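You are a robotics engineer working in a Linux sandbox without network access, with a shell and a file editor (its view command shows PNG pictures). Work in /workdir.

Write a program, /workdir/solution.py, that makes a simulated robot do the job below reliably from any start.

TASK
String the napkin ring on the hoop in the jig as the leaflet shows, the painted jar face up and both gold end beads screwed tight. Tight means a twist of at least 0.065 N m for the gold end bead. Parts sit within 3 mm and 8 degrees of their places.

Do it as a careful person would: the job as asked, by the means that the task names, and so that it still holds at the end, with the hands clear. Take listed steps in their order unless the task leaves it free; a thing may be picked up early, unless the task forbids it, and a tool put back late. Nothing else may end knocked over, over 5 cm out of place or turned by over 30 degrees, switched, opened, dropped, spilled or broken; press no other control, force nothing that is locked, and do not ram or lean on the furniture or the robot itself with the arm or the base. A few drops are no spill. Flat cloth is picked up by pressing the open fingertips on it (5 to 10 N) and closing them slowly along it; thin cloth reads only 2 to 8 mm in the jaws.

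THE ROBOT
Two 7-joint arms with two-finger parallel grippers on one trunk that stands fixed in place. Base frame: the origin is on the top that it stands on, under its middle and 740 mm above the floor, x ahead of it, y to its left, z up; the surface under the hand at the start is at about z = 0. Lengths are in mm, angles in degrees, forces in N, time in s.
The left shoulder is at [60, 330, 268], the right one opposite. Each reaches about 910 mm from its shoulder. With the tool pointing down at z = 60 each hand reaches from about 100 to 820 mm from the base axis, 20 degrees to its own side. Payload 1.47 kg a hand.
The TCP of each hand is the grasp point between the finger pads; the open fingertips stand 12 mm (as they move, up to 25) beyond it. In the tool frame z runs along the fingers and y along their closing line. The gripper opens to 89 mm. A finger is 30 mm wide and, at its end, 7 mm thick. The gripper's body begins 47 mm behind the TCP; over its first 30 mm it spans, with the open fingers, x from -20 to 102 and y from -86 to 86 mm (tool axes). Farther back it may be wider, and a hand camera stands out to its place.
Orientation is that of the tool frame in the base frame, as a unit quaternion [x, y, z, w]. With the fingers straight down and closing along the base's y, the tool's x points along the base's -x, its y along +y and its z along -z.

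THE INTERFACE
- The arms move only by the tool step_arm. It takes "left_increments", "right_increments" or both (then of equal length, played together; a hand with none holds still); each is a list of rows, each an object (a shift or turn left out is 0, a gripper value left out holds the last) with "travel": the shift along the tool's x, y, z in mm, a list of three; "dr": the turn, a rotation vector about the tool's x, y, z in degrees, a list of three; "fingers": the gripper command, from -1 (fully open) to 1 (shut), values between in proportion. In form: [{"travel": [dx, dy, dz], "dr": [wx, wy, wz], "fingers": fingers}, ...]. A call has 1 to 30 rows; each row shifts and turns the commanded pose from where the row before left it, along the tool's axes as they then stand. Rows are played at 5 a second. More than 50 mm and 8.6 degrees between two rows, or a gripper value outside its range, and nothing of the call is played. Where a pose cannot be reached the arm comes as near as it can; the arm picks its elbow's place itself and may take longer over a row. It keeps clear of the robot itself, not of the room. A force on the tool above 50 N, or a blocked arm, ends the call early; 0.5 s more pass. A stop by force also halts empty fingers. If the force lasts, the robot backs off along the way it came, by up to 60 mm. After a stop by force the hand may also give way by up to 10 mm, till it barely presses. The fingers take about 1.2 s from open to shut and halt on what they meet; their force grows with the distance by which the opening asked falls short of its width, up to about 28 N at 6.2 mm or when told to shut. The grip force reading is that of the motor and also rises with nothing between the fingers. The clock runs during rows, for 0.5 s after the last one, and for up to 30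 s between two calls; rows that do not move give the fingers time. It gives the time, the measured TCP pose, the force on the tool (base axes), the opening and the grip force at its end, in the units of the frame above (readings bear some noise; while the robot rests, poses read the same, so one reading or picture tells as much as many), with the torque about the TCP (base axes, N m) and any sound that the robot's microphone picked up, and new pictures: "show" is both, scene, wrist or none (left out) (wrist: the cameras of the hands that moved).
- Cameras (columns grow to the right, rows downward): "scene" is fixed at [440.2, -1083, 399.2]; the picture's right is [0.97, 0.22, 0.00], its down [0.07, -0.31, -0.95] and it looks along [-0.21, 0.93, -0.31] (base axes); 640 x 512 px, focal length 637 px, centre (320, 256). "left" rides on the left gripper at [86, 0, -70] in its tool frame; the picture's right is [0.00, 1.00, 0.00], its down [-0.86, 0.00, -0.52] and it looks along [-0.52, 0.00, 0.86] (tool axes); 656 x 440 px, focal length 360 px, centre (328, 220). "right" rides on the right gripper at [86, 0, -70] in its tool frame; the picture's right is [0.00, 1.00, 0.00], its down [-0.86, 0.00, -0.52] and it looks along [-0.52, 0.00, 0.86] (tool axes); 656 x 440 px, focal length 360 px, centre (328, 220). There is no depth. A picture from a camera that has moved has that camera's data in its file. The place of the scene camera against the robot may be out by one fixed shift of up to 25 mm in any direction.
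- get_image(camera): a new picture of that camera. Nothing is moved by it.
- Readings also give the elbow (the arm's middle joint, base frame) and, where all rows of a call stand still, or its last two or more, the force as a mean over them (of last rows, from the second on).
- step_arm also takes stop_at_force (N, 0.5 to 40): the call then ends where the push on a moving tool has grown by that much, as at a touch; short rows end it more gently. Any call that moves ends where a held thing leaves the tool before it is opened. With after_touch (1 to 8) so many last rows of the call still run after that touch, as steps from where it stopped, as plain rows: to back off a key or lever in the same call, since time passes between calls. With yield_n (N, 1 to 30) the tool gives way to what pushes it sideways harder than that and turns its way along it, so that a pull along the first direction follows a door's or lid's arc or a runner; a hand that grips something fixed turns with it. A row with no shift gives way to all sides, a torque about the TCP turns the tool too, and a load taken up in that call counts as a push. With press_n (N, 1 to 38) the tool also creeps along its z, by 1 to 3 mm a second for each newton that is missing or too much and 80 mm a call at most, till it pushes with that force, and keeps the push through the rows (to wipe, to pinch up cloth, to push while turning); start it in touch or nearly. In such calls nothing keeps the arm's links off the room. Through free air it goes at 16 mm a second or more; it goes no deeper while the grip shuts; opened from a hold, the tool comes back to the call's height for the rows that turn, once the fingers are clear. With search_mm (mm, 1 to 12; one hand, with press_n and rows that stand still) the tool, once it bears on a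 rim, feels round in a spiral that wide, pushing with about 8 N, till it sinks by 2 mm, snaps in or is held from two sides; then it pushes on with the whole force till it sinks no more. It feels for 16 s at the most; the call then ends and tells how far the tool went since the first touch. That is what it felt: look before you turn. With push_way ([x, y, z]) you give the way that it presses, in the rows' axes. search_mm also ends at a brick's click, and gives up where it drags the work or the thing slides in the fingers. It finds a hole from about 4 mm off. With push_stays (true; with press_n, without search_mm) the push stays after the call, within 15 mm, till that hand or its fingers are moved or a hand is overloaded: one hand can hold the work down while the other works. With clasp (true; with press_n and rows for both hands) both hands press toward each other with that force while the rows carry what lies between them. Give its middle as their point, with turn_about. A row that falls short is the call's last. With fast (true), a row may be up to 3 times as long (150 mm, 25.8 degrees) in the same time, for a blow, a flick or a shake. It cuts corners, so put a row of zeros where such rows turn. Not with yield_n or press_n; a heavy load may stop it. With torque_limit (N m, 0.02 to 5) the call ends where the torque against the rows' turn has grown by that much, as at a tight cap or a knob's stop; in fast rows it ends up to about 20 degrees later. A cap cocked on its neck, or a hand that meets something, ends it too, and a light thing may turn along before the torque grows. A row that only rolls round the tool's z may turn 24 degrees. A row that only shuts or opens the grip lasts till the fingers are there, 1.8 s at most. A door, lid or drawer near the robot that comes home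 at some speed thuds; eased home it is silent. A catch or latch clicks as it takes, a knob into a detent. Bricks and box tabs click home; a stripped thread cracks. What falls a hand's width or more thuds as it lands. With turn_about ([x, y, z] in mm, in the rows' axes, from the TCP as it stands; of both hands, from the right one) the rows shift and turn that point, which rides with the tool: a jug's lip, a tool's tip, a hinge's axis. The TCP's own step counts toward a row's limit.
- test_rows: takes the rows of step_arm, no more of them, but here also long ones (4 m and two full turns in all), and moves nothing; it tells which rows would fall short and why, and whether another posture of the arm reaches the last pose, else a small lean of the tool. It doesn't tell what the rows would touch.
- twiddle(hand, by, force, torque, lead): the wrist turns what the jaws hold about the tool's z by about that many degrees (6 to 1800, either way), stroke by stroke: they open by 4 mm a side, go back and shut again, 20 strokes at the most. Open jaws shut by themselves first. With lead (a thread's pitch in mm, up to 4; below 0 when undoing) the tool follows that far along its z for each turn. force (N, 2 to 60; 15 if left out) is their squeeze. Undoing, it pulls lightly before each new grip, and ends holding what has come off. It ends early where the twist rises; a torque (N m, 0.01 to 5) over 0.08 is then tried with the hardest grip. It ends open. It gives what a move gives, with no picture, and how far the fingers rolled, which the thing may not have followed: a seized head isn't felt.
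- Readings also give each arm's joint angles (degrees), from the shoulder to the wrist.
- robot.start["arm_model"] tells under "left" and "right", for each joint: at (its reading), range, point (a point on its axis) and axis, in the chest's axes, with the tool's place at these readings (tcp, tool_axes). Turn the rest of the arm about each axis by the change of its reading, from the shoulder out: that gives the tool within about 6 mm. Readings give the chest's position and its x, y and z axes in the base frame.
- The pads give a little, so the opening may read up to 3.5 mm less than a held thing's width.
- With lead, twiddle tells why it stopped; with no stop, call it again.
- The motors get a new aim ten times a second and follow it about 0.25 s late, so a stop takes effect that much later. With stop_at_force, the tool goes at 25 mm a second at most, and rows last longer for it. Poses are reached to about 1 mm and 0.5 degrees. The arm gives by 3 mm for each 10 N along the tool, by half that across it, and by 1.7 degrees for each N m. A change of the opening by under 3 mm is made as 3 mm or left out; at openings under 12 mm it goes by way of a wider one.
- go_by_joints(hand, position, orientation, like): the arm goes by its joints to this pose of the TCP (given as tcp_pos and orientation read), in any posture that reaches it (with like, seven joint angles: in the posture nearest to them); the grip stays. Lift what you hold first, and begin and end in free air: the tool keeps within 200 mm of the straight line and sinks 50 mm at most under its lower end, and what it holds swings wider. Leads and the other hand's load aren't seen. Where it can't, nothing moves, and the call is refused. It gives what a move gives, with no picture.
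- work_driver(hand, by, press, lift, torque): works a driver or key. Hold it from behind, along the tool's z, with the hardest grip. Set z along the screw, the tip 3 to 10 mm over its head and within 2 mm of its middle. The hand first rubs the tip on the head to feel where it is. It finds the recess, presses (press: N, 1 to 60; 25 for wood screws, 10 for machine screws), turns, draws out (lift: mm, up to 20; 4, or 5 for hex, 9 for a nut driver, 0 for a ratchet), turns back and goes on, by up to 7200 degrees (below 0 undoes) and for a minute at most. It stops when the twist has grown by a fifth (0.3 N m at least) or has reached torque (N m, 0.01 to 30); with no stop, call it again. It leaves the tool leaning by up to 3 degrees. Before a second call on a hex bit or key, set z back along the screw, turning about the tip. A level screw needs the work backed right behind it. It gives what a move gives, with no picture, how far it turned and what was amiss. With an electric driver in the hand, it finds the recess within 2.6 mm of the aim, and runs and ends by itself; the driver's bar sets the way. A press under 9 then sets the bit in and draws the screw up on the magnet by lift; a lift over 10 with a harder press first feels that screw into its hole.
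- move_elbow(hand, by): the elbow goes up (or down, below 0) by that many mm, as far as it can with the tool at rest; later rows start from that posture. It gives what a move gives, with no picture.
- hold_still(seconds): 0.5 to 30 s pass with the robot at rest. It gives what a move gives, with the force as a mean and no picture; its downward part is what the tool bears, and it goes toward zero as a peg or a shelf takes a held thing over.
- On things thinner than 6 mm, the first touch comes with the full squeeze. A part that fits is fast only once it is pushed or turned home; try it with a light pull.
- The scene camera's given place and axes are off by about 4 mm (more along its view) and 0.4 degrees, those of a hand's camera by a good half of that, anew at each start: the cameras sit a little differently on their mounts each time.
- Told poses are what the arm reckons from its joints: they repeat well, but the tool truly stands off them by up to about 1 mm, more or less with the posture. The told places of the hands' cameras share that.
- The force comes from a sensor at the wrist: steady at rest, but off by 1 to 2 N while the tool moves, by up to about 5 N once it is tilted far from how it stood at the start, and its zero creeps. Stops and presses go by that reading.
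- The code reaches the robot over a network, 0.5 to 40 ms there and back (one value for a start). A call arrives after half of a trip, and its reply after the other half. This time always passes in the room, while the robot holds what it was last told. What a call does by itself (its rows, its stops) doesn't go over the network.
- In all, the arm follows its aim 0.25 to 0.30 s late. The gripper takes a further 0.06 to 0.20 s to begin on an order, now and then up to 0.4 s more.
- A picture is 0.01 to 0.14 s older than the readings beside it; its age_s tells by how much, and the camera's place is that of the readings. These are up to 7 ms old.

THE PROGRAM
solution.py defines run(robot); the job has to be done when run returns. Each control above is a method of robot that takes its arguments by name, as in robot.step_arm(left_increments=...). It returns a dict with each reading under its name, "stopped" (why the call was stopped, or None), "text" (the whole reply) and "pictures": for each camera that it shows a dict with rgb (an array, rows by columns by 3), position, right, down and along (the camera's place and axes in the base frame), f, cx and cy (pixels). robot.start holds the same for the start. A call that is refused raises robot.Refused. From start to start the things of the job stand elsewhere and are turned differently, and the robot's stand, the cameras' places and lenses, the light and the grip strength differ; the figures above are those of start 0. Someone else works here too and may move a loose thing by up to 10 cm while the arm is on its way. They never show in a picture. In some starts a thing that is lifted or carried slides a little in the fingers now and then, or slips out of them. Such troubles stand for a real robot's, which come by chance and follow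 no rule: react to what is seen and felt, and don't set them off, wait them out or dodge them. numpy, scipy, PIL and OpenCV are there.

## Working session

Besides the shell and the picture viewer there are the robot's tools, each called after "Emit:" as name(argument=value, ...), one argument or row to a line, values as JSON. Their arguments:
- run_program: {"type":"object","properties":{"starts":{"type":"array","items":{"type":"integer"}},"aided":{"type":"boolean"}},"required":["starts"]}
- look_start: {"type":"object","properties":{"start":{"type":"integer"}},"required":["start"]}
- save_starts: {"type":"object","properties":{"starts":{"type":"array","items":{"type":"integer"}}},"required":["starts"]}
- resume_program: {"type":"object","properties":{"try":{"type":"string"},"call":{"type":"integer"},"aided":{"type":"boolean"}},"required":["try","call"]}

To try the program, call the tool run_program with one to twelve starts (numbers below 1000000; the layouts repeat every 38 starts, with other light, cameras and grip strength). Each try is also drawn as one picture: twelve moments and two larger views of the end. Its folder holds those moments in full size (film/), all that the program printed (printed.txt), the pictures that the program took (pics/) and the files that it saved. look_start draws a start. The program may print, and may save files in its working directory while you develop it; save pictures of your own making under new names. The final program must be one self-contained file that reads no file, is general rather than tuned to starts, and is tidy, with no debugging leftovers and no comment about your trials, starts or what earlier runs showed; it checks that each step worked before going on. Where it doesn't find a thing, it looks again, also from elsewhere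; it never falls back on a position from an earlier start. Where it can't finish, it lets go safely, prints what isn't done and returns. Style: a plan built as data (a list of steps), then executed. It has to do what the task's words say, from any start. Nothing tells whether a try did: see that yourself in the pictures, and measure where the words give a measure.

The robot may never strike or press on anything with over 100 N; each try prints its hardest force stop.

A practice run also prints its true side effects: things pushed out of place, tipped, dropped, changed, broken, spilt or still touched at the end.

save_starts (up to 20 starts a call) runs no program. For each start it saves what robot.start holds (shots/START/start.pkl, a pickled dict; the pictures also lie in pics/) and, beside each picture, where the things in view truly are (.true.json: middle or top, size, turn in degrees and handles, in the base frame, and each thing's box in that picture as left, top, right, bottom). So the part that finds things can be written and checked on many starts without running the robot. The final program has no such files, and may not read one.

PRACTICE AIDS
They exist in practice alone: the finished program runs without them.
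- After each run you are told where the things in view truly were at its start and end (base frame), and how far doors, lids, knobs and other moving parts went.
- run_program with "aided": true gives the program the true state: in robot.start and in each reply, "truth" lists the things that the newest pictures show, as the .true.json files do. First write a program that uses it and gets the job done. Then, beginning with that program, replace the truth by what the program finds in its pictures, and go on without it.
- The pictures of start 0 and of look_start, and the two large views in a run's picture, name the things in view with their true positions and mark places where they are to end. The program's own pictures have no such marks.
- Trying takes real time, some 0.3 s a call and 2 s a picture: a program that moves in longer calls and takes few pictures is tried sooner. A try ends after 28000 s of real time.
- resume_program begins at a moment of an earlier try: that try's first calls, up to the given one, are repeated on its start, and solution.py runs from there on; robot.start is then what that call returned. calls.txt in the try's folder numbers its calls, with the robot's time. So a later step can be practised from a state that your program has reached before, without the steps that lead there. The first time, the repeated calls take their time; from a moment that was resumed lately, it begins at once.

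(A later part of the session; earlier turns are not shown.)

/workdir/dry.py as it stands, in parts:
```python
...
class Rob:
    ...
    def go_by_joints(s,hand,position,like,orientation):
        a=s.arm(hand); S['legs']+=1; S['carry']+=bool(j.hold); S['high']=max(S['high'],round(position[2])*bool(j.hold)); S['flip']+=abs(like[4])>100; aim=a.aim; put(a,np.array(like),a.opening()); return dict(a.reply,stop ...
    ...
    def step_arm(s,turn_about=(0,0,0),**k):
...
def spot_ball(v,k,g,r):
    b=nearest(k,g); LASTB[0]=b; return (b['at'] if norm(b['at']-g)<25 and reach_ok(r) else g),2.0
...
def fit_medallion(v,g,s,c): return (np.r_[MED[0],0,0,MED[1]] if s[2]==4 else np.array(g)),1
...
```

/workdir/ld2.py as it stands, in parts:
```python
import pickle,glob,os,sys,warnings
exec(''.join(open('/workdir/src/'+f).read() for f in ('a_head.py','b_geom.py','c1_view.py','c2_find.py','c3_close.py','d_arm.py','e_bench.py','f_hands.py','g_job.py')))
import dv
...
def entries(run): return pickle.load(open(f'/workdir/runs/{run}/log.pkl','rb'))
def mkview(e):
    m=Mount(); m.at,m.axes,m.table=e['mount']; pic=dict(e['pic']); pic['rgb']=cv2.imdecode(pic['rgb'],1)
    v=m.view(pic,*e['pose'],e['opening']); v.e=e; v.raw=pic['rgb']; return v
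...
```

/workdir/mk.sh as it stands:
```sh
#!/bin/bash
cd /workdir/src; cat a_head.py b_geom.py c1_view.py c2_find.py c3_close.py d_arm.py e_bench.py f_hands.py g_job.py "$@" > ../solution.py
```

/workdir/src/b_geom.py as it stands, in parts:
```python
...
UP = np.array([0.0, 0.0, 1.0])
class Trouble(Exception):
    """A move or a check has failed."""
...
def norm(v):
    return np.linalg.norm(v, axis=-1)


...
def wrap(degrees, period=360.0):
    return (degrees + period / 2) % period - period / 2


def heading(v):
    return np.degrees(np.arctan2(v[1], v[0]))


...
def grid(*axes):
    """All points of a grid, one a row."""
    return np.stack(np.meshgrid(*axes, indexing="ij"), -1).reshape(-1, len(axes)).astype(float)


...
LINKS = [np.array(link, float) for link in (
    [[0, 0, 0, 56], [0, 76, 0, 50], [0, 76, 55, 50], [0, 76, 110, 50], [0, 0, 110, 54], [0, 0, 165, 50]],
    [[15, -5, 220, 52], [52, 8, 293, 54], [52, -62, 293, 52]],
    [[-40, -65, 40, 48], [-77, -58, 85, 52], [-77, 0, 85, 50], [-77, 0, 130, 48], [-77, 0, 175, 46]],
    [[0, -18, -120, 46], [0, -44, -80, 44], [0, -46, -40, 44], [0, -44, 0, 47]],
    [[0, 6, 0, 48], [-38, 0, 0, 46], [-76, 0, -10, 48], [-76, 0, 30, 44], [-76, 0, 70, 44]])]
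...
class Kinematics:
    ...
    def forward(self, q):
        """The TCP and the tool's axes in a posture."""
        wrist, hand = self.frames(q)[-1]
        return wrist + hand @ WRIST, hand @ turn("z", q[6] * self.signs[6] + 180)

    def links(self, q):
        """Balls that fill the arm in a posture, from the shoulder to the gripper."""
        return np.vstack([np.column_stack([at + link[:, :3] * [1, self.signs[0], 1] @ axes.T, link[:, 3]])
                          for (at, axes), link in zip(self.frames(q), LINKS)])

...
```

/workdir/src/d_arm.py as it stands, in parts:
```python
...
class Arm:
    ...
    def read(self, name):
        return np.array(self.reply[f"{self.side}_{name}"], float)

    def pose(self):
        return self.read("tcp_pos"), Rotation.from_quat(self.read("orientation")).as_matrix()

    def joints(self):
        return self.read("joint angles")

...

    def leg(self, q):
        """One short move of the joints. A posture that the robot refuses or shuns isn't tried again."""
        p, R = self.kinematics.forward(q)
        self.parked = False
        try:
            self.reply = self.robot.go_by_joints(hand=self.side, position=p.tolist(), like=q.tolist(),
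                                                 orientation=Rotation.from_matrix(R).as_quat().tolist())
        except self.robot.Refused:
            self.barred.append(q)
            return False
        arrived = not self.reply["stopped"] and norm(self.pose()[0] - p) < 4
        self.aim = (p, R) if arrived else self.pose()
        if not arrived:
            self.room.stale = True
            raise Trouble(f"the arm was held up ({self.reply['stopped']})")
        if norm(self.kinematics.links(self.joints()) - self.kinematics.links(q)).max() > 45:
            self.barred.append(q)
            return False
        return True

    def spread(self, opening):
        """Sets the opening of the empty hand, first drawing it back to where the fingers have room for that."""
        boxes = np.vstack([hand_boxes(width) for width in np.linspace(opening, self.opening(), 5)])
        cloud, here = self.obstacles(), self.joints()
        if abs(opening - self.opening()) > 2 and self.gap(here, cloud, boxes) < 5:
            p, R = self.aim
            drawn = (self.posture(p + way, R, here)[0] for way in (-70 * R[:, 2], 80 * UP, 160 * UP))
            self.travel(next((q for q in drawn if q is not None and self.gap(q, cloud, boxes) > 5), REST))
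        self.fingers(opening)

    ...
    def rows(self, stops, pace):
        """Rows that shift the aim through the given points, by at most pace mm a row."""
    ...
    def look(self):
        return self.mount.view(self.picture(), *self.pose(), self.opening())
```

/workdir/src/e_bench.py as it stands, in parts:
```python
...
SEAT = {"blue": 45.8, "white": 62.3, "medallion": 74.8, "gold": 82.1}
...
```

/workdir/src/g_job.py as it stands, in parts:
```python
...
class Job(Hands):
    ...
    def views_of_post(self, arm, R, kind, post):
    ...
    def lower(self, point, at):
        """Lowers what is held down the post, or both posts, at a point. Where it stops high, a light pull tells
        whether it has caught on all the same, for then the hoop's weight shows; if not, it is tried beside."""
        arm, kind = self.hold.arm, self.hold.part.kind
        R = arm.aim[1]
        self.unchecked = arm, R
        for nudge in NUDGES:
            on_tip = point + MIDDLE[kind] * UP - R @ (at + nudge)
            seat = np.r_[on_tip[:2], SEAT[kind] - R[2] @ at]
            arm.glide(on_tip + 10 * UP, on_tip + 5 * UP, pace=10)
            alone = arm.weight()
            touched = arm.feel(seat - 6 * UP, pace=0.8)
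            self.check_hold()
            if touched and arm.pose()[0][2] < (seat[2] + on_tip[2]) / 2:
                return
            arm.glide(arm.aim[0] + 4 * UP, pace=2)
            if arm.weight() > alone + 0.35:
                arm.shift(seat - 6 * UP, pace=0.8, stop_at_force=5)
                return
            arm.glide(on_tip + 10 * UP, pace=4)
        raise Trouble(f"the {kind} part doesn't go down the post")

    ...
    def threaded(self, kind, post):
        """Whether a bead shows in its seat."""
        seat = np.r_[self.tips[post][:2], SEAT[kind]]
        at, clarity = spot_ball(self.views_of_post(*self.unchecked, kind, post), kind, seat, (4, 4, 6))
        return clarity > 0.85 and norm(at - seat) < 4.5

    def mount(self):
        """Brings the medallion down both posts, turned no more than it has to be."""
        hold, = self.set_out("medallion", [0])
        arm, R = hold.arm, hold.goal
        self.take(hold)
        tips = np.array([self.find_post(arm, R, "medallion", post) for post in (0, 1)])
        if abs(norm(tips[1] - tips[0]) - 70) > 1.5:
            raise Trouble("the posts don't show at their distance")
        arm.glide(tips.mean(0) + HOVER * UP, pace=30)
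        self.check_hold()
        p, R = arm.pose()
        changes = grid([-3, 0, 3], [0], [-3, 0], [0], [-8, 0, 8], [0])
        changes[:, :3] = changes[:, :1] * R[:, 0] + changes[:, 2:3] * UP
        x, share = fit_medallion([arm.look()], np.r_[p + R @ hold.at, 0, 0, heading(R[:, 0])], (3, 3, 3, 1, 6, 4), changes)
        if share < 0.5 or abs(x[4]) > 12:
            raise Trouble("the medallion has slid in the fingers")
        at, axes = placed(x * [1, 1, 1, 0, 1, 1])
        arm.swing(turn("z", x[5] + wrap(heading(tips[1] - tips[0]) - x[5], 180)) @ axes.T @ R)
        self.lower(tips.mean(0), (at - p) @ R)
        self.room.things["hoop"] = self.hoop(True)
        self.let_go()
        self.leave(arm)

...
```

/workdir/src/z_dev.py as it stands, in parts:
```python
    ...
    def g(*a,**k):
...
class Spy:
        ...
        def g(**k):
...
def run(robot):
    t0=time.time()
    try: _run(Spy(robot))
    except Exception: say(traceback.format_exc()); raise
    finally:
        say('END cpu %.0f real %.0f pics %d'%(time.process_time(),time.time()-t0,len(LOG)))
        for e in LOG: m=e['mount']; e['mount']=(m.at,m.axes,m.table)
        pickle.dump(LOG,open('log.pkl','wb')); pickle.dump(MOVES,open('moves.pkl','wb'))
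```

```bash
cd /workdir; cp -r src /tmp/src_v4; python - <<'E'
def sub(f,a,b):
    s=open('src/'+f).read(); assert s.count(a)==1,(f,a,s.count(a)); open('src/'+f,'w').write(s.replace(a,b))
s=open('src/d_arm.py').read()
i=s.index("    def leg(self, q):"); j=s.index("    def spread(self")
s=s[:i]+'''    def take_posture(self, q):
        """Moves the joints straight to a posture; tells whether the tool got there."""
        p, R = self.kinematics.forward(q)
        self.parked = False
        self.reply = self.robot.go_by_joints(hand=self.side, position=p.tolist(), like=q.tolist(),
                                             orientation=Rotation.from_matrix(R).as_quat().tolist())
        arrived = not self.reply["stopped"] and norm(self.pose()[0] - p) < 4
        self.aim = (p, R) if arrived else self.pose()
        return arrived

    def check_blocked(self, before):
        """Where a link has met something, goes back to the posture before, and shuns that place from then on."""
        if "blocked" in str(self.reply["stopped"]):
            self.room.stale = True
            self.aim = self.pose()
            self.barred.append(self.joints())
            self.mishaps.append(self.aim)
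            with suppress(self.robot.Refused):
                self.take_posture(before)
            raise Trouble("the arm has met something")

    def leg(self, q):
        """One short move of the joints. A posture that the robot refuses or shuns isn't tried again."""
        before = self.joints()
        try:
            arrived = self.take_posture(q)
        except self.robot.Refused:
            self.barred.append(q)
            return False
        self.check_blocked(before)
        if not arrived:
            self.room.stale = True
            raise Trouble(f"the arm was held up ({self.reply['stopped']})")
        astray = norm(self.kinematics.links(self.joints()) - self.kinematics.links(q))[len(LINKS[0]):].max() > 45
        if astray:
            self.barred.append(q)
        return not astray

'''+s[j:]
open('src/d_arm.py','w').write(s)
sub('d_arm.py','''        self.parked = False
        for first in range(0, len(rows), 30):
            self.reply = self.robot.step_arm(**{f"{self.side}_increments": rows[first:first + 30]}, **options)
            if self.reply["stopped"]:
''','''        self.parked, before = False, self.joints()
        for first in range(0, len(rows), 30):
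            self.reply = self.robot.step_arm(**{f"{self.side}_increments": rows[first:first + 30]}, **options)
            self.check_blocked(before)
            if self.reply["stopped"]:
''')
sub('g_job.py',"arm.pose()[0][2] < (seat[2] + on_tip[2]) / 2:","arm.pose()[0][2] - seat[2] < min((on_tip[2] - seat[2]) / 2, 7):")
sub('g_job.py','''        at, clarity = spot_ball(self.views_of_post(*self.unchecked, kind, post), kind, seat, (4, 4, 6))
        return clarity > 0.85 and norm(at - seat) < 4.5
''','''        return spot_ball(self.views_of_post(*self.unchecked, kind, post), kind, seat, (3, 3, 3))[1] > 1
''')
sub('g_job.py','''        changes = grid([-3, 0, 3], [0], [-3, 0], [0], [-8, 0, 8], [0])
        changes[:, :3] = changes[:, :1] * R[:, 0] + changes[:, 2:3] * UP
        x, share = fit_medallion([arm.look()], np.r_[p + R @ hold.at, 0, 0, heading(R[:, 0])], (3, 3, 3, 1, 6, 4), changes)
''','''        x, share = fit_medallion([arm.look()], np.r_[p + R @ hold.at, 0, 0, heading(R[:, 0])], (1, 1, 3, 2, 6, 8),
                                 grid([0], [0], [-6, -3, 0, 3], [0], [-8, 0, 8], [-12, -6, 0, 6, 12]))
''')
sub('z_dev.py',"    t0=time.time()\n","    t0=time.time()\n    import threading,os; w=threading.Timer(3600,lambda:os._exit(3)); w.daemon=True; w.start()\n")
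E
cat > t_z.py <<'E'
exec(open("ld2.py").read())
import re,time
res={k:[] for k in ('b0','b1','w0','w1')}
for d in sorted(glob.glob('runs/029*/dev.txt')+glob.glob('runs/035*/dev.txt')):
    run=d.split('/')[1]; E=entries(run); L=open(d).read().split('\n')
    for a,l in zip(L,L[1:]):
        m=re.search(r'> (find_post|threaded).* (blue|white) (\d)',a)
        if m and '(v' in l:
            V=[mkview(E[int(i)]) for i in re.findall(r'v(\d+)',l)]; g=np.array(re.search(r'\[(.*?)\]',l)[1].split(),float); g[2]=SEAT[m[2]]
            res[m[2][0]+str(int(m[1]=='threaded'))].append(spot_ball(V,m[2],g,(3,3,3))[1])
        if '(3 3 3 1 6 4)' in l:
            i=int(re.search(r'\(v(\d+)\)',l)[1]); g=np.array(re.search(r'\) \[(.*?)\]',l)[1].split(),float); v=mkview(E[i]); p,R=E[i]['pose']
            T=[t for t in E[i]['truth'] if 'jar' in t['name']][0]
            x,share=fit_medallion([v],g,(1,1,3,2,6,8),grid([0],[0],[-6,-3,0,3],[0],[-8,0,8],[-12,-6,0,6,12]))
            print(run,((x[:3]-np.array(T['centre'])-2*UP)@R).round(1),x[3:5].round(1),round(wrap(T['yaw']-x[5],180),1),round(share,2))
for k,v in res.items(): print(k,np.sort(v).round(2))
E
timeout 500 python t_z.py; cat src/c1_view.py | sed -n '1,84p;127,159p'; sed -n '1,107p' src/c2_find.py
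```

```text
029_start41 [-1.4 -0.1  1.1] [0.1 0.6] -0.0 0.72
029_start42 [-1.  -0.5 -0.1] [-0.2  0.4] 0.4 0.65
029_start49 [ 0.   1.1 -0.7] [-1.8  0.2] 0.0 0.72
029_start50 [-0.5  0.8  0.5] [-0.6  0.5] 0.0 0.68
029_start56 [-1.2  0.6  0.6] [-0.4  0.4] -0.2 0.68
029_start63 [ 1.4  0.5 -2.4] [ 0.3 -1. ] -0.5 0.71
029_start71 [-0.2 -0.3 -0. ] [-0.4  0.2] 0.7 0.68
035_start23 [ 0.5  0.3 -0.4] [-2.6  0.4] -0.5 0.7
035_start23 [-0.8  1.3 -0.2] [0.1 0.3] 0.1 0.74
035_start29 [ 0.1 -0.1  0.4] [0.8 0.5] -0.2 0.68
035_start29 [-0.9  0.6  0.5] [0.2 0.7] -0.2 0.74
035_start34 [-0.1  0.1 -0.4] [-0.4  0.2] -0.4 0.68
035_start36 [-0.   0.2 -0.4] [-1.  -0.2] -0.5 0.62
035_start37 [-1.4 -0.6  0.3] [-0.   0.2] -0.3 0.57
035_start68 [ 0.8  0.1 -1.6] [ 0.2 -0.9] 0.2 0.61
b0 [0.26 0.27 0.29 0.29 0.29 0.3  0.31 0.31 0.32 0.32 0.33 0.34 0.34 0.37 0.37 0.38 0.38 0.4  0.41 0.43 0.44 0.44 0.45 0.45 0.45 0.46 0.49 2.  ]
b1 [1.79 1.89 1.91 1.91 1.97 2.   2.03 2.04 2.06 2.07 2.09 2.09 2.12 2.12 2.13 2.15 2.15 2.16 2.19 2.19 2.21 2.23 2.24 2.24 2.26 2.27 2.31 2.33 2.34 2.36]
w0 [0.36 0.38 0.38 0.4  0.4  0.4  0.41 0.42 0.43 0.44 0.45 0.45 0.45 0.45 0.45 0.46 0.46 0.46 0.46 0.47 0.48 0.48 0.48 0.49 0.5  0.51]
w1 [1.33 1.36 1.36 1.38 1.39 1.4  1.41 1.41 1.41 1.42 1.43 1.45 1.45 1.46 1.46 1.46 1.47 1.47 1.48 1.49 1.51 1.51 1.52 1.53 1.54 1.57]

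# ---------------------------------------------------------------- pictures

CAMERA_AT = np.array([86.0, 0.0, -70.0])
CAMERA_TILT = 31.27
CAMERA_AXES = np.array([[0.0, 1, 0], [-1, 0, 0], [0, 0, 1]]) @ turn("y", CAMERA_TILT)
TABLE_HUE = np.array([-0.14, 0.11])


def sample(image, uv):
    """An image's values at pixel places of any shape; NaN outside it."""
    rows = np.float32(uv - 0.5).reshape(-1, uv.shape[-2], 2)
    values = cv2.remap(image, rows, None, cv2.INTER_LINEAR, borderValue=(np.nan,) * 4)
    return values.reshape(uv.shape[:-1] + image.shape[2:])


class View:
    """A picture with its camera. Its tones are brightness and two hues, as logarithms relative to the table."""

    def __init__(self, picture, at, axes, table=None):
        self.at, self.axes, self.f = at, axes, picture["f"]
        self.middle = np.array([picture["cx"], picture["cy"]])
        self.rgb = np.float32(picture["rgb"])
        r, g, b = np.log(self.rgb + 6).transpose(2, 0, 1)
        tones = np.dstack([0.3 * r + 0.55 * g + 0.15 * b, r - g, b - g])
        self.table = self.table_tone(tones, table)
        self.tones = np.float32(tones - self.table)

    @staticmethod
    def table_tone(tones, known):
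        few = cv2.blur(tones, (5, 5))[::4, ::4].reshape(-1, 3)
        hue = TABLE_HUE if known is None else known[1:]
        for spread in (0.2, 0.12, 0.07) if known is None else (0.1, 0.06):
            like = few[(norm(few[:, 1:] - hue) < spread) & (few[:, 0] > 4.1)]
            if len(like) < 600:
                return np.r_[4.9, TABLE_HUE] if known is None else known
            hue = np.median(like[:, 1:], 0)
        return np.r_[np.percentile(like[:, 0], 60), hue]

    def project(self, points):
        local = (points - self.at) @ self.axes.T
        depth = local[..., 2:]
        return np.where(depth > 20, self.middle + self.f * local[..., :2] / np.maximum(depth, 20), -1e4)

    def at_points(self, points, image=None):
        return sample(self.tones if image is None else image, self.project(points))

    def way_to(self, point):
        return unit(point - self.at)

    def within(self, p, R):
        """The same view, with its camera given in another frame."""
        view = copy.copy(self)
        view.at, view.axes = (self.at - p) @ R, self.axes @ R
        return view

    def facing(self, point):
        """Two unit vectors square to the line of sight to a point."""
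        way = self.way_to(point)
        right = unit(np.cross(self.axes[1], way))
        return np.array([right, np.cross(way, right)])

    def hide(self, corners):
        """Blanks the convex body with these corners."""
        uv = self.project(corners)
        uv = np.int32(np.round(uv[uv[:, 0] > -1e4]))
        if len(uv):
            covered = cv2.fillConvexPoly(np.zeros(self.rgb.shape[:2], np.uint8), cv2.convexHull(uv), 1) > 0
            self.tones[covered] = self.rgb[covered] = np.nan


def find_edges(image, uv, normals, reach, rising=False):
    """How far along each normal the nearest strong edge lies (pixels), and how strong it is."""
    steps = np.arange(-reach - 2, reach + 2.01, 0.25)
    profile = sample(image, uv[:, None] + steps[:, None] * normals[:, None]).reshape(len(uv), len(steps), -1)
    slope = ndimage.gaussian_filter1d(profile, 2.5, axis=1, order=1, truncate=3)[:, 7:-7] * 4
    slope = np.nan_to_num(slope[..., 0] if rising else norm(slope))
    steps, rows = steps[7:-7], np.arange(len(uv))
    peak = 1 + np.argmax((slope * np.exp(-0.4 * (steps / reach) ** 2))[:, 1:-1], 1)
    before, top, after = slope[rows, peak - 1], slope[rows, peak], slope[rows, peak + 1]
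    shift = np.clip(0.5 * (before - after) / np.minimum(before - 2 * top + after, -1e-9), -2, 2)
    return steps[peak] + 0.25 * shift, np.where(np.isnan(profile).any((1, 2)), 0, top)



    def calibrate(self, pictures):
        edges = np.vstack([self.EDGES, self.EDGES[:, ::-1] * [1, -1, 1]])
        points = np.vstack([np.linspace(a, b, 12) for a, b in edges])
        further = points + np.repeat(unit(edges[:, 1] - edges[:, 0]), 12, 0)
        camera = View(pictures[0], CAMERA_AT, CAMERA_AXES)

        def outline(x):
            camera.at, camera.axes = self.placed(x)
            return [(camera.project(points), camera.project(further))] * len(pictures)

        images = [np.float32(picture["rgb"]).mean(2) for picture in pictures]
        darkest = ndimage.gaussian_filter(np.minimum(np.mean(images, 0), 90), 1.5)
        spread = np.array([3, 3, 3, 0.05, 0.05, 0.2])
        shifts = grid(*[np.arange(-6, 6.1, 1.0)] * 3)
        scores = []
        for shift in shifts:
            uv, ahead = outline(np.r_[shift, 0, 0, 0])[0]
            out = 2.5 * unit(ahead - uv) @ [[0, -1], [1, 0]]
            scores.append(np.nansum(sample(darkest, uv + out) - sample(darkest, uv - out)))
        guess = np.r_[shifts[np.argmax(scores)], 0, 0, 0]
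        x, share = fit_outline(outline, images, guess, spread, (4, 2, 1.5), 4.0, rising=True)
        self.at, self.axes = self.placed(x)
        self.known = share > 0.6
        return self.known

    def view(self, picture, p, R, opening):
        view = View(picture, p + R @ self.at, self.axes @ R.T, self.table)
        self.table = view.table
        for low, high in hand_boxes(opening)[-6:]:
            view.hide(p + grid(*zip(low - 0.4, high + 0.4)) @ R.T)
        return view



# ---------------------------------------------------------------- finding things from above

# Mean and spread of each material's tones.
TONES = {"table": ((-0.1, 0.0, 0.0), (0.45, 0.045, 0.045)),
         "floor": ((-0.2, 0.60, -0.45), (0.6, 0.15, 0.15)),
         "wood": ((-0.05, 0.33, -0.43), (0.3, 0.06, 0.07)),
         "jig": ((-0.58, 0.35, -0.30), (0.2, 0.06, 0.06)),
         "brass": ((0.15, 0.25, -0.65), (0.4, 0.10, 0.20)),
         "ink": ((-0.15, 0.08, 0.22), (0.3, 0.06, 0.16)),
         "white": ((0.28, 0.16, -0.16), (0.18, 0.05, 0.045)),
         "blue": ((-0.52, 0.07, 0.09), (0.2, 0.045, 0.05)),
         "gold": ((-0.22, 0.31, -0.88), (0.3, 0.08, 0.22)),
         "pink": ((-0.2, 0.70, 0.10), (0.25, 0.10, 0.08))}
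RADIUS = {"blue": 9.0, "white": 9.0, "pink": 9.0, "gold": 7.0}
AREA = np.array([[-60.0, -660.0], [980.0, 660.0]])
POSTS = np.array([[-35.0, 0.0, 81.0], [35.0, 0.0, 81.0]])
STAND = np.array([[x, y, z] for x in (-210, 210) for y, z in ((-96.5, 0), (96.5, 0), (38.5, 265))], float)
BOARDS = {"bead board": ((75, 52), grid([-50, 0, 50], [-26, 26], [0])),
          "medallion board": ((60, 62), grid([-35, 35], [-27, 27], [0]))}


def likeness(tones, *kinds, slack=(1, 1, 1)):
    """From 0 to 1: how well tones match the best of these materials."""
    misses = [(tones - np.float32(mean)) ** 2 @ np.float32(np.multiply(spread, slack) ** -2)
              for mean, spread in map(TONES.get, kinds)]
    return np.nan_to_num(np.exp(-0.2 * np.min(misses, 0)))


def patch(x, y, hollow=(0, 0)):
    """Points that fill a rectangle, given by its half sides, but for a hollow in its middle."""
    points = grid(np.arange(1 - x, x, 2), np.arange(1 - y, y, 2))
    return points[(np.abs(points) > hollow).any(1)]


def disc(radius, hollow=0.0):
    points = grid(*[np.arange(-int(radius), radius + 0.1)] * 2)
    return points[(norm(points) <= radius) & (norm(points) >= hollow)]


class Chart:
    """Maps of the table top, merged from several views."""

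    def __init__(self, views, step, area=AREA):
        self.views, self.step, self.corner = views, step, area[0]
        xs, ys = (np.arange(low, high, step) for low, high in area.T)
        self.points = grid(xs, ys, [0]).reshape(len(xs), len(ys), 3)
        self.layers = {}

    def tones(self, z):
        """What the views show at height z, on average."""
        if z not in self.layers:
            shown = np.array([view.at_points(self.points + z * UP) for view in self.views])
            count = np.float32(np.sum(~np.isnan(shown), 0))
            self.layers[z] = np.nansum(shown, 0) / np.where(count > 0, count, np.nan)
        return self.layers[z]

    def map(self, z, *kinds):
        return likeness(self.tones(z), *kinds)

    def solid(self, z):
        """Where no view sees through height z to the table or the floor."""
        shown = np.array([view.at_points(self.points + z * UP) for view in self.views])
        return (1 - likeness(shown, "table", "floor").max(0)) * ~np.isnan(shown[..., 0]).all(0)

    def mean(self, image, points, yaw=0.0):
        """At every place, a map's mean over a pattern of points round it."""
        cells = points @ turn("z", yaw)[:2, :2].T / self.step
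        half = int(np.abs(cells).max()) + 1
        kernel = np.histogram2d(*cells.T, bins=[np.arange(-half - 0.5, half + 1)] * 2)[0]
        return cv2.filter2D(image, -1, kernel / len(points), borderType=cv2.BORDER_CONSTANT)

    def peak(self, score):
        return self.points[np.unravel_index(np.argmax(score), score.shape)].copy(), score.max()

    def match(self, parts, yaws):
        """The place and turn at which a thing's parts (map, points, weight) fit best, and how well."""
        def best(yaw):
            at, score = self.peak(sum(weight * self.mean(image, points, yaw) for image, points, weight in parts))
            return Frame(at, yaw), score

        coarse = max(map(best, yaws), key=lambda found: found[1])[0].yaw
        return max(map(best, coarse + np.linspace(-0.6, 0.6, 7) * (yaws[1] - yaws[0])), key=lambda found: found[1])

    def inside(self, frame, x, y):
        return (np.abs(frame.local(self.points)[..., :2]) < [x, y]).all(-1)


def find_stand(views):
    chart = Chart(views, 5.0)
    low, high = chart.solid(0), chart.solid(240)
    rim = patch(230, 116, (212, 98))
    return chart.match([(low, patch(210, 96), 1), (low, patch(210, 10) - [0, 86], 0.5),
                        (low, rim[rim[:, 1] < 0], -1), (high, patch(205, 6) + [0, 30], 0.5)], np.arange(0, 360, 6))


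def find_jig(chart):
    dark, brass = chart.map(28, "jig"), chart.map(2, "brass")
    plates = np.vstack([patch(8, 11) + [x, 0] for x in (-61, 61)])
    return chart.match([(dark, patch(49, 18), 1), (dark, patch(65, 34, (55, 24)), -1), (brass, plates, 0.7)],
                       np.arange(0, 180, 6))


def fit_board(views, board, x, y):
    """A board's place, made exact by its outline: the foot of the sides that face a camera, the top of the others."""
    out = np.repeat(ring(4), 12, 0)
```

```bash
cd /workdir; sed -i 's/(3, 3, 3))\[1\] > 1$/(3, 3, 3))[1] > 0.9/' src/g_job.py; grep -n "(3, 3, 3))" src/g_job.py; cat dry.py | head -60; (timeout 400 python dry.py 35 > /tmp/d35.txt 2>&1 &) ; timeout 400 python dry.py 18 > /tmp/d18.txt 2>&1; sleep 5; tail -n 8 /tmp/d35.txt /tmp/d18.txt | cut -c1-250
```

```text
98:        return spot_ball(self.views_of_post(*self.unchecked, kind, post), kind, seat, (3, 3, 3))[1] > 0.9
# kinematic dry run of the whole plan on true layouts: planning failures, effort, legs
import os; os.environ['OMP_NUM_THREADS']=os.environ['OPENBLAS_NUM_THREADS']='1'
exec(open("ld2.py").read())
import json,time,collections
N=int(sys.argv[1]); VERB=len(sys.argv)>2
st=pickle.load(open(f'shots/{N}/start.pkl','rb')); T={}
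for c in ['scene','left','right']:
    for t in json.load(open(f'shots/{N}/pics/000_{c}.true.json'))['things']: T[(t['name'],tuple(t['centre']))]=t
T=list(T.values())
for r in glob.glob('runs/02*_start*/log.pkl'):
    if int(r.split('start')[1].split('/')[0])%38==N:
        D={}
        for e in pickle.load(open(r,'rb'))[:12]:
            for t in e['truth'] or []: D[(t['name'],tuple(t['centre']))]=t
        if len(D)>len(T): T=list(D.values())
        break
if not all(any(w in t['name'] for t in T) for w in ('hoop','jar','leaflet')): print(N,'incomplete'); sys.exit()
for k,z in (('blue',8),('white',8),('gold',6)):
    while sum(t['name'].startswith(k) for t in T)<2:
        C=np.array([t['centre'] for t in T]); G=grid(np.arange(250,600,30),np.arange(-400,401,30),[z]); L=[t for t in T if 'leaflet' in t['name']][0]
        G=G[(np.abs(Frame(np.array(L['centre']),L['yaw']).local(G)[:,:2])>[290,170]).any(1)]
        T.append(dict(name=k+' bead',centre=G[np.argmax(np.minimum(norm(G[:,None]-C).min(1),130))].tolist(),yaw=0,tilt=0))
def named(w): return [t for t in T if w in t['name']]
def fr(t): return Frame(np.r_[t['centre'][:2],0.],t['yaw'])
BE=[dict(kind=t['name'].split()[0],at=np.array(t['centre'],float),hole=turn('z',t['yaw'])@turn('y',t['tilt'])@-UP) for t in T if t['name'].endswith('bead')]
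S=collections.Counter(); NOTES=[]
class Rob:
    start=st
    class Refused(Exception): pass
    def arm(s,side): return j.arms[side=='right']
    def go_by_joints(s,hand,position,like,orientation):
        a=s.arm(hand); S['legs']+=1; S['carry']+=bool(j.hold); S['high']=max(S['high'],round(position[2])*bool(j.hold)); S['flip']+=abs(like[4])>100; aim=a.aim; put(a,np.array(like),a.opening()); return dict(a.reply,stopped=None)
    def hold_still(s,seconds): return dict(j.hold.arm.reply)
    def step_arm(s,turn_about=(0,0,0),**k):
        side='left' if 'left_increments' in k else 'right'; a=s.arm(side); p,R=a.pose(); w=a.opening(); q=a.joints(); aim=a.aim; stopped=None
        for r in k[side+'_increments']:
            p=p+R@r.get('travel',[0,0,0]); R=R@Rotation.from_rotvec(r.get('dr',[0,0,0]),degrees=True).as_matrix()
            if 'fingers' in r: w=max((1-r['fingers'])*OPEN/2,WIDTH[KIND[0]])
        if k.get('torque_limit') and len(k[side+'_increments'])==30: stopped='torque'; p,R=a.pose()
        if k.get('stop_at_force')==3 and j.hold and len(k[side+'_increments'])<30: stopped='touch'; p=p+6*UP
        Q=a.kinematics.inverse(p,R)
        if len(Q): q=Q[np.argmin(norm(Q-q)+3*a.kinematics.strain(Q))]
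        else: NOTES.append(f'row out of reach {p.round()}')
        put(a,q,w); a.aim=aim; a.reply.update({side+'_tcp_pos':p,side+'_orientation':Rotation.from_matrix(R).as_quat()}); return dict(a.reply,stopped=stopped)
KIND=['gold']
class V:
    def __init__(s,at): s.at=at
    def way_to(s,p): return unit(p-s.at)
    def within(s,*a): return s
    def hide(s,*a): pass
Arm.picture=lambda s:S.update(pics=1)
Mount.calibrate=lambda s,p:True
Mount.view=lambda s,pic,p,R,w:V(p+R@CAMERA_AT)
def nearest(kind,at): return min((b for b in BE if b['kind']==kind),key=lambda b:norm(b['at']-at))
def spot_ball(v,k,g,r):
    b=nearest(k,g); LASTB[0]=b; return (b['at'] if norm(b['at']-g)<25 and reach_ok(r) else g),2.0
def reach_ok(r): return r[1]>4
LASTB=[0]
fit_ball=lambda v,k,g,s:(g,1)
surface=lambda *a:0
==> /tmp/d35.txt <==
35 ok 70s via0=37 route_s=57 legs=238 carry=24 high=382 pics=91 via1=26 via2=9 takes=8 worst=2 post left=4 post right=19   

==> /tmp/d18.txt <==
18 ok 74s via0=40 route_s=57 legs=293 carry=33 high=449 pics=103 via1=37 via3=2 takes=10 worst=25 via2=7 post left=9 post right=11   
```

```bash
cd /workdir; ./mk.sh z_dev.py; python -c "import ast;ast.parse(open('solution.py').read())"; tail -12 solution.py
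```

```text
            return r
        return g
_run=run
def run(robot):
    t0=time.time()
    import threading,os; w=threading.Timer(3600,lambda:os._exit(3)); w.daemon=True; w.start()
    try: _run(Spy(robot))
    except Exception: say(traceback.format_exc()); raise
    finally:
        say('END cpu %.0f real %.0f pics %d'%(time.process_time(),time.time()-t0,len(LOG)))
        for e in LOG: m=e['mount']; e['mount']=(m.at,m.axes,m.table)
        pickle.dump(LOG,open('log.pkl','wb')); pickle.dump(MOVES,open('moves.pkl','wb'))
```

Emit:
run_program(
  starts=[35,42,1,6,9,16,17,19,26,31],
  aided=true,
)

```text
start 35: the program ran to its end; ended at 1025 s after 596 calls; force stops 0; side effects: none; picture: runs/038_start35/film.png
truly, at the start (base frame, mm): white bead middle [54.0, -130.0, 22.0], turned -28.0 degrees; blue bead middle [168.0, -104.0, 16.0], turned 122.0 degrees; blue bead middle [120.0, 10.0, 8.0], turned -69.0 degrees; white bead middle [338.0, -207.0, 8.0], turned 117.0 degrees; jar medallion middle [411.0, -318.0, 22.0], turned -53.0 degrees; gold end bead middle [196.0, -206.0, 6.0], turned -135.0 degrees; gold end bead middle [455.0, -448.0, 6.0], turned -51.0 degrees; napkin ring leaflet middle [440.0, -21.0, 133.0], turned -30.0 degrees; medallion board middle [390.0, -334.0, 10.0], turned -53.0 degrees; brass hoop middle [272.0, -244.0, 46.0], turned -45.0 degrees; pink bead middle [123.0, -108.0, 22.0], turned -28.0 degrees; pink bead middle [143.0, -177.0, 22.0], turned -28.0 degrees; bead board middle [111.0, -131.0, 12.0], turned -28.0 degrees
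truly, at the end (base frame, mm): white bead middle [247.0, -219.0, 63.0], turned -139.0 degrees; blue bead middle [247.0, -219.0, 46.0], turned 51.0 degrees; blue bead middle [298.0, -268.0, 46.0], turned -134.0 degrees; white bead middle [296.0, -268.0, 62.0], turned -93.0 degrees; jar medallion middle [272.0, -243.0, 73.0], turned -45.0 degrees; gold end bead middle [247.0, -219.0, 81.0], turned 40.0 degrees; gold end bead middle [297.0, -269.0, 81.0], turned -82.0 degrees
The napkin ring is strung and both end beads are tight.

start 42: the program ran to its end; ended at 929 s after 555 calls; force stops 0; side effects: none; picture: runs/038_start42/film.png
truly, at the start (base frame, mm): white bead middle [244.0, 303.0, 22.0], turned -76.0 degrees; blue bead middle [256.0, 255.0, 22.0], turned -76.0 degrees; blue bead middle [294.0, 316.0, 22.0], turned -76.0 degrees; white bead middle [345.0, 208.0, 16.0], turned 66.0 degrees; jar medallion middle [135.0, -141.0, 22.0], turned -53.0 degrees; gold end bead middle [188.0, 34.0, 6.0], turned -131.0 degrees; gold end bead middle [321.0, -61.0, 6.0], turned -154.0 degrees; napkin ring leaflet middle [512.0, 69.0, 133.0], turned -88.0 degrees; pink bead middle [307.0, 268.0, 22.0], turned -76.0 degrees; brass hoop middle [220.0, 35.0, 46.0], turned -90.0 degrees; pink bead middle [269.0, 207.0, 22.0], turned -76.0 degrees; bead board middle [281.0, 261.0, 12.0], turned -76.0 degrees
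truly, at the end (base frame, mm): white bead middle [221.0, 71.0, 63.0], turned -38.0 degrees; blue bead middle [220.0, 0.0, 46.0], turned -124.0 degrees; blue bead middle [220.0, 70.0, 46.0], turned -81.0 degrees; white bead middle [220.0, 0.0, 63.0], turned -44.0 degrees; jar medallion middle [221.0, 35.0, 73.0], turned -90.0 degrees; gold end bead middle [220.0, 0.0, 81.0], turned -3.0 degrees; gold end bead middle [220.0, 70.0, 81.0], turned 140.0 degrees
The napkin ring is strung and both end beads are tight.

start 1: the program ran to its end; ended at 988 s after 575 calls; force stops 0; side effects: none; picture: runs/038_start1/film.png
truly, at the start (base frame, mm): white bead middle [682.0, 62.0, 16.0], turned -138.0 degrees; blue bead middle [690.0, 161.0, 8.0], turned 149.0 degrees; blue bead middle [756.0, 9.0, 8.0], turned 79.0 degrees; white bead middle [479.0, 43.0, 8.0], turned -77.0 degrees; jar medallion middle [209.0, 23.0, 22.0], turned 179.0 degrees; gold end bead middle [362.0, 47.0, 6.0], turned 133.0 degrees; gold end bead middle [312.0, 179.0, 6.0], turned 12.0 degrees; napkin ring leaflet middle [515.0, -140.0, 133.0], turned 175.0 degrees; brass hoop middle [435.0, 80.0, 46.0], turned 180.0 degrees; medallion board middle [209.0, 50.0, 10.0], turned 179.0 degrees; pink bead middle [598.0, 99.0, 22.0], turned 175.0 degrees; pink bead middle [644.0, 43.0, 22.0], turned 175.0 degrees
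truly, at the end (base frame, mm): white bead middle [470.0, 80.0, 63.0], turned -47.0 degrees; blue bead middle [471.0, 80.0, 46.0], turned 60.0 degrees; white bead middle [400.0, 80.0, 63.0], turned 62.0 degrees; jar medallion middle [436.0, 80.0, 73.0], turned 180.0 degrees; gold end bead middle [470.0, 80.0, 81.0], turned 67.0 degrees; gold end bead middle [400.0, 80.0, 81.0], turned 76.0 degrees
The napkin ring is strung and both end beads are tight.

start 6: the program ran to its end; ended at 1236 s after 724 calls; force stops 0; side effects: none; picture: runs/038_start6/film.png
truly, at the start (base frame, mm): white bead middle [702.0, 198.0, 22.0], turned 169.0 degrees; blue bead middle [653.0, 207.0, 22.0], turned 169.0 degrees; blue bead middle [708.0, 125.0, 16.0], turned -12.0 degrees; white bead middle [449.0, 125.0, 8.0], turned 7.0 degrees; jar medallion middle [357.0, 108.0, 22.0], turned -173.0 degrees; gold end bead middle [571.0, 40.0, 6.0], turned 27.0 degrees; gold end bead middle [260.0, 84.0, 6.0], turned 149.0 degrees; medallion board middle [354.0, 135.0, 10.0], turned -173.0 degrees; napkin ring leaflet middle [595.0, -182.0, 133.0], turned 167.0 degrees; brass hoop middle [535.0, 80.0, 46.0], turned 180.0 degrees; pink bead middle [604.0, 217.0, 22.0], turned 169.0 degrees; pink bead middle [643.0, 156.0, 22.0], turned 169.0 degrees; bead board middle [648.0, 182.0, 12.0], turned 169.0 degrees
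truly, at the end (base frame, mm): white bead middle [570.0, 79.0, 63.0], turned -87.0 degrees; blue bead middle [500.0, 81.0, 46.0], turned -117.0 degrees; blue bead middle [571.0, 80.0, 46.0], turned 108.0 degrees; white bead middle [501.0, 80.0, 63.0], turned -36.0 degrees; jar medallion middle [536.0, 80.0, 73.0], turned 179.0 degrees; gold end bead middle [500.0, 80.0, 81.0], turned -59.0 degrees; gold end bead middle [570.0, 80.0, 81.0], turned -145.0 degrees
set the gold end beads out clear of the hoop: no gold part is to be seen
The napkin ring is strung and both end beads are tight.

start 9: the program ran to its end; ended at 860 s after 504 calls; force stops 0; side effects: none; picture: runs/038_start9/film.png
truly, at the start (base frame, mm): white bead middle [237.0, -95.0, 22.0], turned 4.0 degrees; blue bead middle [310.0, -171.0, 8.0], turned -61.0 degrees; blue bead middle [207.0, 1.0, 8.0], turned -123.0 degrees; white bead middle [448.0, -25.0, 8.0], turned 35.0 degrees; jar medallion middle [695.0, -58.0, 22.0], turned -7.0 degrees; gold end bead middle [557.0, 23.0, 6.0], turned -110.0 degrees; gold end bead middle [578.0, 55.0, 6.0], turned -81.0 degrees; napkin ring leaflet middle [558.0, 189.0, 133.0], turned 1.0 degrees; brass hoop middle [465.0, -80.0, 46.0], turned 0.0 degrees; pink bead middle [337.0, -89.0, 22.0], turned 4.0 degrees; pink bead middle [283.0, -40.0, 22.0], turned 4.0 degrees; bead board middle [285.0, -66.0, 12.0], turned 4.0 degrees; medallion board middle [692.0, -84.0, 10.0], turned -7.0 degrees
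truly, at the end (base frame, mm): white bead middle [430.0, -80.0, 63.0], turned -57.0 degrees; blue bead middle [430.0, -80.0, 46.0], turned 29.0 degrees; blue bead middle [501.0, -79.0, 46.0], turned -97.0 degrees; white bead middle [500.0, -79.0, 63.0], turned 54.0 degrees; jar medallion middle [466.0, -81.0, 73.0], turned 0.0 degrees; gold end bead middle [500.0, -80.0, 81.0], turned 5.0 degrees; gold end bead middle [430.0, -80.0, 81.0], turned 157.0 degrees
The napkin ring is strung and both end beads are tight.

start 16: the program ran to its end; ended at 1280 s after 745 calls; force stops 0; side effects: none; picture: runs/038_start16/film.png
truly, at the start (base frame, mm): white bead middle [477.0, 425.0, 8.0], turned 31.0 degrees; blue bead middle [348.0, 426.0, 22.0], turned -149.0 degrees; blue bead middle [507.0, 316.0, 8.0], turned 43.0 degrees; white bead middle [380.0, 248.0, 8.0], turned 84.0 degrees; gold end bead middle [325.0, 287.0, 6.0], turned 26.0 degrees; napkin ring leaflet middle [497.0, 69.0, 133.0], turned -133.0 degrees; brass hoop middle [251.0, 223.0, 46.0], turned -135.0 degrees; pink bead middle [305.0, 401.0, 22.0], turned -149.0 degrees; pink bead middle [374.0, 381.0, 22.0], turned -149.0 degrees; bead board middle [361.0, 404.0, 12.0], turned -149.0 degrees; medallion board middle [118.0, 125.0, 10.0], turned -158.0 degrees
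truly, at the end (base frame, mm): white bead middle [276.0, 247.0, 63.0], turned 94.0 degrees; blue bead middle [277.0, 248.0, 46.0], turned 17.0 degrees; jar medallion middle [252.0, 223.0, 73.0], turned -135.0 degrees; gold end bead middle [226.0, 198.0, 81.0], turned -48.0 degrees; gold end bead middle [276.0, 248.0, 81.0], turned -103.0 degrees
set a gold end bead on the first post: the gold bead has slid too far in the fingers
The napkin ring is strung and both end beads are tight.

start 17: the program ran to its end; ended at 909 s after 536 calls; force stops 0; side effects: none; picture: runs/038_start17/film.png
truly, at the start (base frame, mm): white bead middle [177.0, -145.0, 22.0], turned 6.0 degrees; blue bead middle [226.0, -140.0, 22.0], turned 6.0 degrees; blue bead middle [138.0, -14.0, 8.0], turned 146.0 degrees; white bead middle [378.0, -77.0, 8.0], turned -45.0 degrees; jar medallion middle [624.0, -116.0, 22.0], turned -28.0 degrees; gold end bead middle [410.0, -9.0, 6.0], turned 81.0 degrees; gold end bead middle [738.0, -177.0, 6.0], turned 119.0 degrees; napkin ring leaflet middle [567.0, 200.0, 133.0], turned 5.0 degrees; brass hoop middle [465.0, -80.0, 46.0], turned 0.0 degrees; pink bead middle [276.0, -135.0, 22.0], turned 6.0 degrees; pink bead middle [221.0, -88.0, 22.0], turned 6.0 degrees; bead board middle [224.0, -114.0, 12.0], turned 6.0 degrees; medallion board middle [611.0, -140.0, 10.0], turned -28.0 degrees
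truly, at the end (base frame, mm): white bead middle [501.0, -79.0, 63.0], turned 129.0 degrees; blue bead middle [431.0, -81.0, 46.0], turned -39.0 degrees; blue bead middle [500.0, -80.0, 46.0], turned 53.0 degrees; white bead middle [431.0, -80.0, 63.0], turned 176.0 degrees; jar medallion middle [466.0, -80.0, 73.0], turned 0.0 degrees; gold end bead middle [430.0, -80.0, 81.0], turned 66.0 degrees; gold end bead middle [500.0, -80.0, 81.0], turned -130.0 degrees
The napkin ring is strung and both end beads are tight.

start 19: the program ran to its end; ended at 1046 s after 617 calls; force stops 0; side effects: none; picture: runs/038_start19/film.png
truly, at the start (base frame, mm): white bead middle [110.0, 17.0, 22.0], turned -54.0 degrees; blue bead middle [140.0, -23.0, 22.0], turned -54.0 degrees; blue bead middle [184.0, 100.0, 8.0], turned 10.0 degrees; white bead middle [392.0, -153.0, 8.0], turned 175.0 degrees; jar medallion middle [397.0, -326.0, 22.0], turned -62.0 degrees; gold end bead middle [325.0, -238.0, 6.0], turned 22.0 degrees; gold end bead middle [365.0, -407.0, 14.0], turned -62.0 degrees; napkin ring leaflet middle [483.0, 25.0, 133.0], turned -30.0 degrees; brass hoop middle [272.0, -173.0, 46.0], turned -45.0 degrees; pink bead middle [182.0, 7.0, 22.0], turned -54.0 degrees; pink bead middle [169.0, -64.0, 22.0], turned -54.0 degrees; bead board middle [161.0, -8.0, 12.0], turned -54.0 degrees; medallion board middle [373.0, -339.0, 10.0], turned -62.0 degrees
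truly, at the end (base frame, mm): white bead middle [248.0, -149.0, 63.0], turned 125.0 degrees; blue bead middle [298.0, -198.0, 46.0], turned -29.0 degrees; blue bead middle [248.0, -148.0, 46.0], turned -114.0 degrees; white bead middle [298.0, -197.0, 63.0], turned 175.0 degrees; jar medallion middle [273.0, -173.0, 73.0], turned -44.0 degrees; gold end bead middle [247.0, -149.0, 81.0], turned 117.0 degrees; gold end bead middle [297.0, -198.0, 81.0], turned -134.0 degrees
set the gold end beads out clear of the hoop: no gold part is to be seen
look the ring over and draw the hands clear: the ring doesn't show in the jig
look the ring over and draw the hands clear: the ring doesn't show in the jig
look the ring over and draw the hands clear: the ring doesn't show in the jig
The napkin ring is strung and both end beads are tight.

start 26: the program ran to its end; ended at 850 s after 494 calls; force stops 0; side effects: none; picture: runs/038_start26/film.png
truly, at the start (base frame, mm): white bead middle [132.0, 41.0, 22.0], turned -35.0 degrees; blue bead middle [71.0, -94.0, 8.0], turned 87.0 degrees; blue bead middle [103.0, 104.0, 8.0], turned -99.0 degrees; white bead middle [354.0, -70.0, 8.0], turned -56.0 degrees; jar medallion middle [445.0, -289.0, 22.0], turned -55.0 degrees; gold end bead middle [330.0, -298.0, 6.0], turned -175.0 degrees; gold end bead middle [393.0, -361.0, 14.0], turned -104.0 degrees; napkin ring leaflet middle [535.0, -24.0, 133.0], turned -51.0 degrees; medallion board middle [422.0, -305.0, 10.0], turned -55.0 degrees; pink bead middle [213.0, -17.0, 22.0], turned -35.0 degrees; brass hoop middle [272.0, -173.0, 46.0], turned -45.0 degrees; pink bead middle [203.0, 55.0, 22.0], turned -35.0 degrees; bead board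 middle [188.0, 34.0, 12.0], turned -35.0 degrees
truly, at the end (base frame, mm): white bead middle [248.0, -149.0, 63.0], turned -34.0 degrees; blue bead middle [298.0, -198.0, 46.0], turned -143.0 degrees; blue bead middle [248.0, -149.0, 46.0], turned 62.0 degrees; white bead middle [298.0, -198.0, 63.0], turned -146.0 degrees; jar medallion middle [273.0, -174.0, 73.0], turned -45.0 degrees; gold end bead middle [247.0, -149.0, 81.0], turned -164.0 degrees; gold end bead middle [297.0, -198.0, 81.0], turned -108.0 degrees
The napkin ring is strung and both end beads are tight.

start 31: the program ran to its end; ended at 1076 s after 620 calls; force stops 0; side effects: none; picture: runs/038_start31/film.png
truly, at the start (base frame, mm): white bead middle [730.0, 224.0, 22.0], turned -149.0 degrees; blue bead middle [664.0, 243.0, 8.0], turned 59.0 degrees; blue bead middle [784.0, -36.0, 8.0], turned 96.0 degrees; white bead middle [623.0, 50.0, 8.0], turned 144.0 degrees; jar medallion middle [365.0, 156.0, 22.0], turned 163.0 degrees; gold end bead middle [443.0, 171.0, 6.0], turned -5.0 degrees; gold end bead middle [309.0, -25.0, 6.0], turned 79.0 degrees; medallion board middle [374.0, 182.0, 10.0], turned 163.0 degrees; brass hoop middle [535.0, 80.0, 46.0], turned 180.0 degrees; napkin ring leaflet middle [619.0, -195.0, 133.0], turned 170.0 degrees; pink bead middle [644.0, 173.0, 22.0], turned -149.0 degrees; bead board middle [700.0, 176.0, 12.0], turned -149.0 degrees; pink bead middle [713.0, 154.0, 22.0], turned -149.0 degrees
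truly, at the end (base frame, mm): white bead middle [500.0, 80.0, 63.0], turned -141.0 degrees; blue bead middle [570.0, 79.0, 46.0], turned -141.0 degrees; white bead middle [570.0, 80.0, 63.0], turned -104.0 degrees; jar medallion middle [535.0, 79.0, 73.0], turned 180.0 degrees; gold end bead middle [500.0, 80.0, 81.0], turned 130.0 degrees; gold end bead middle [570.0, 80.0, 81.0], turned 129.0 degrees
The napkin ring is strung and both end beads are tight.
```

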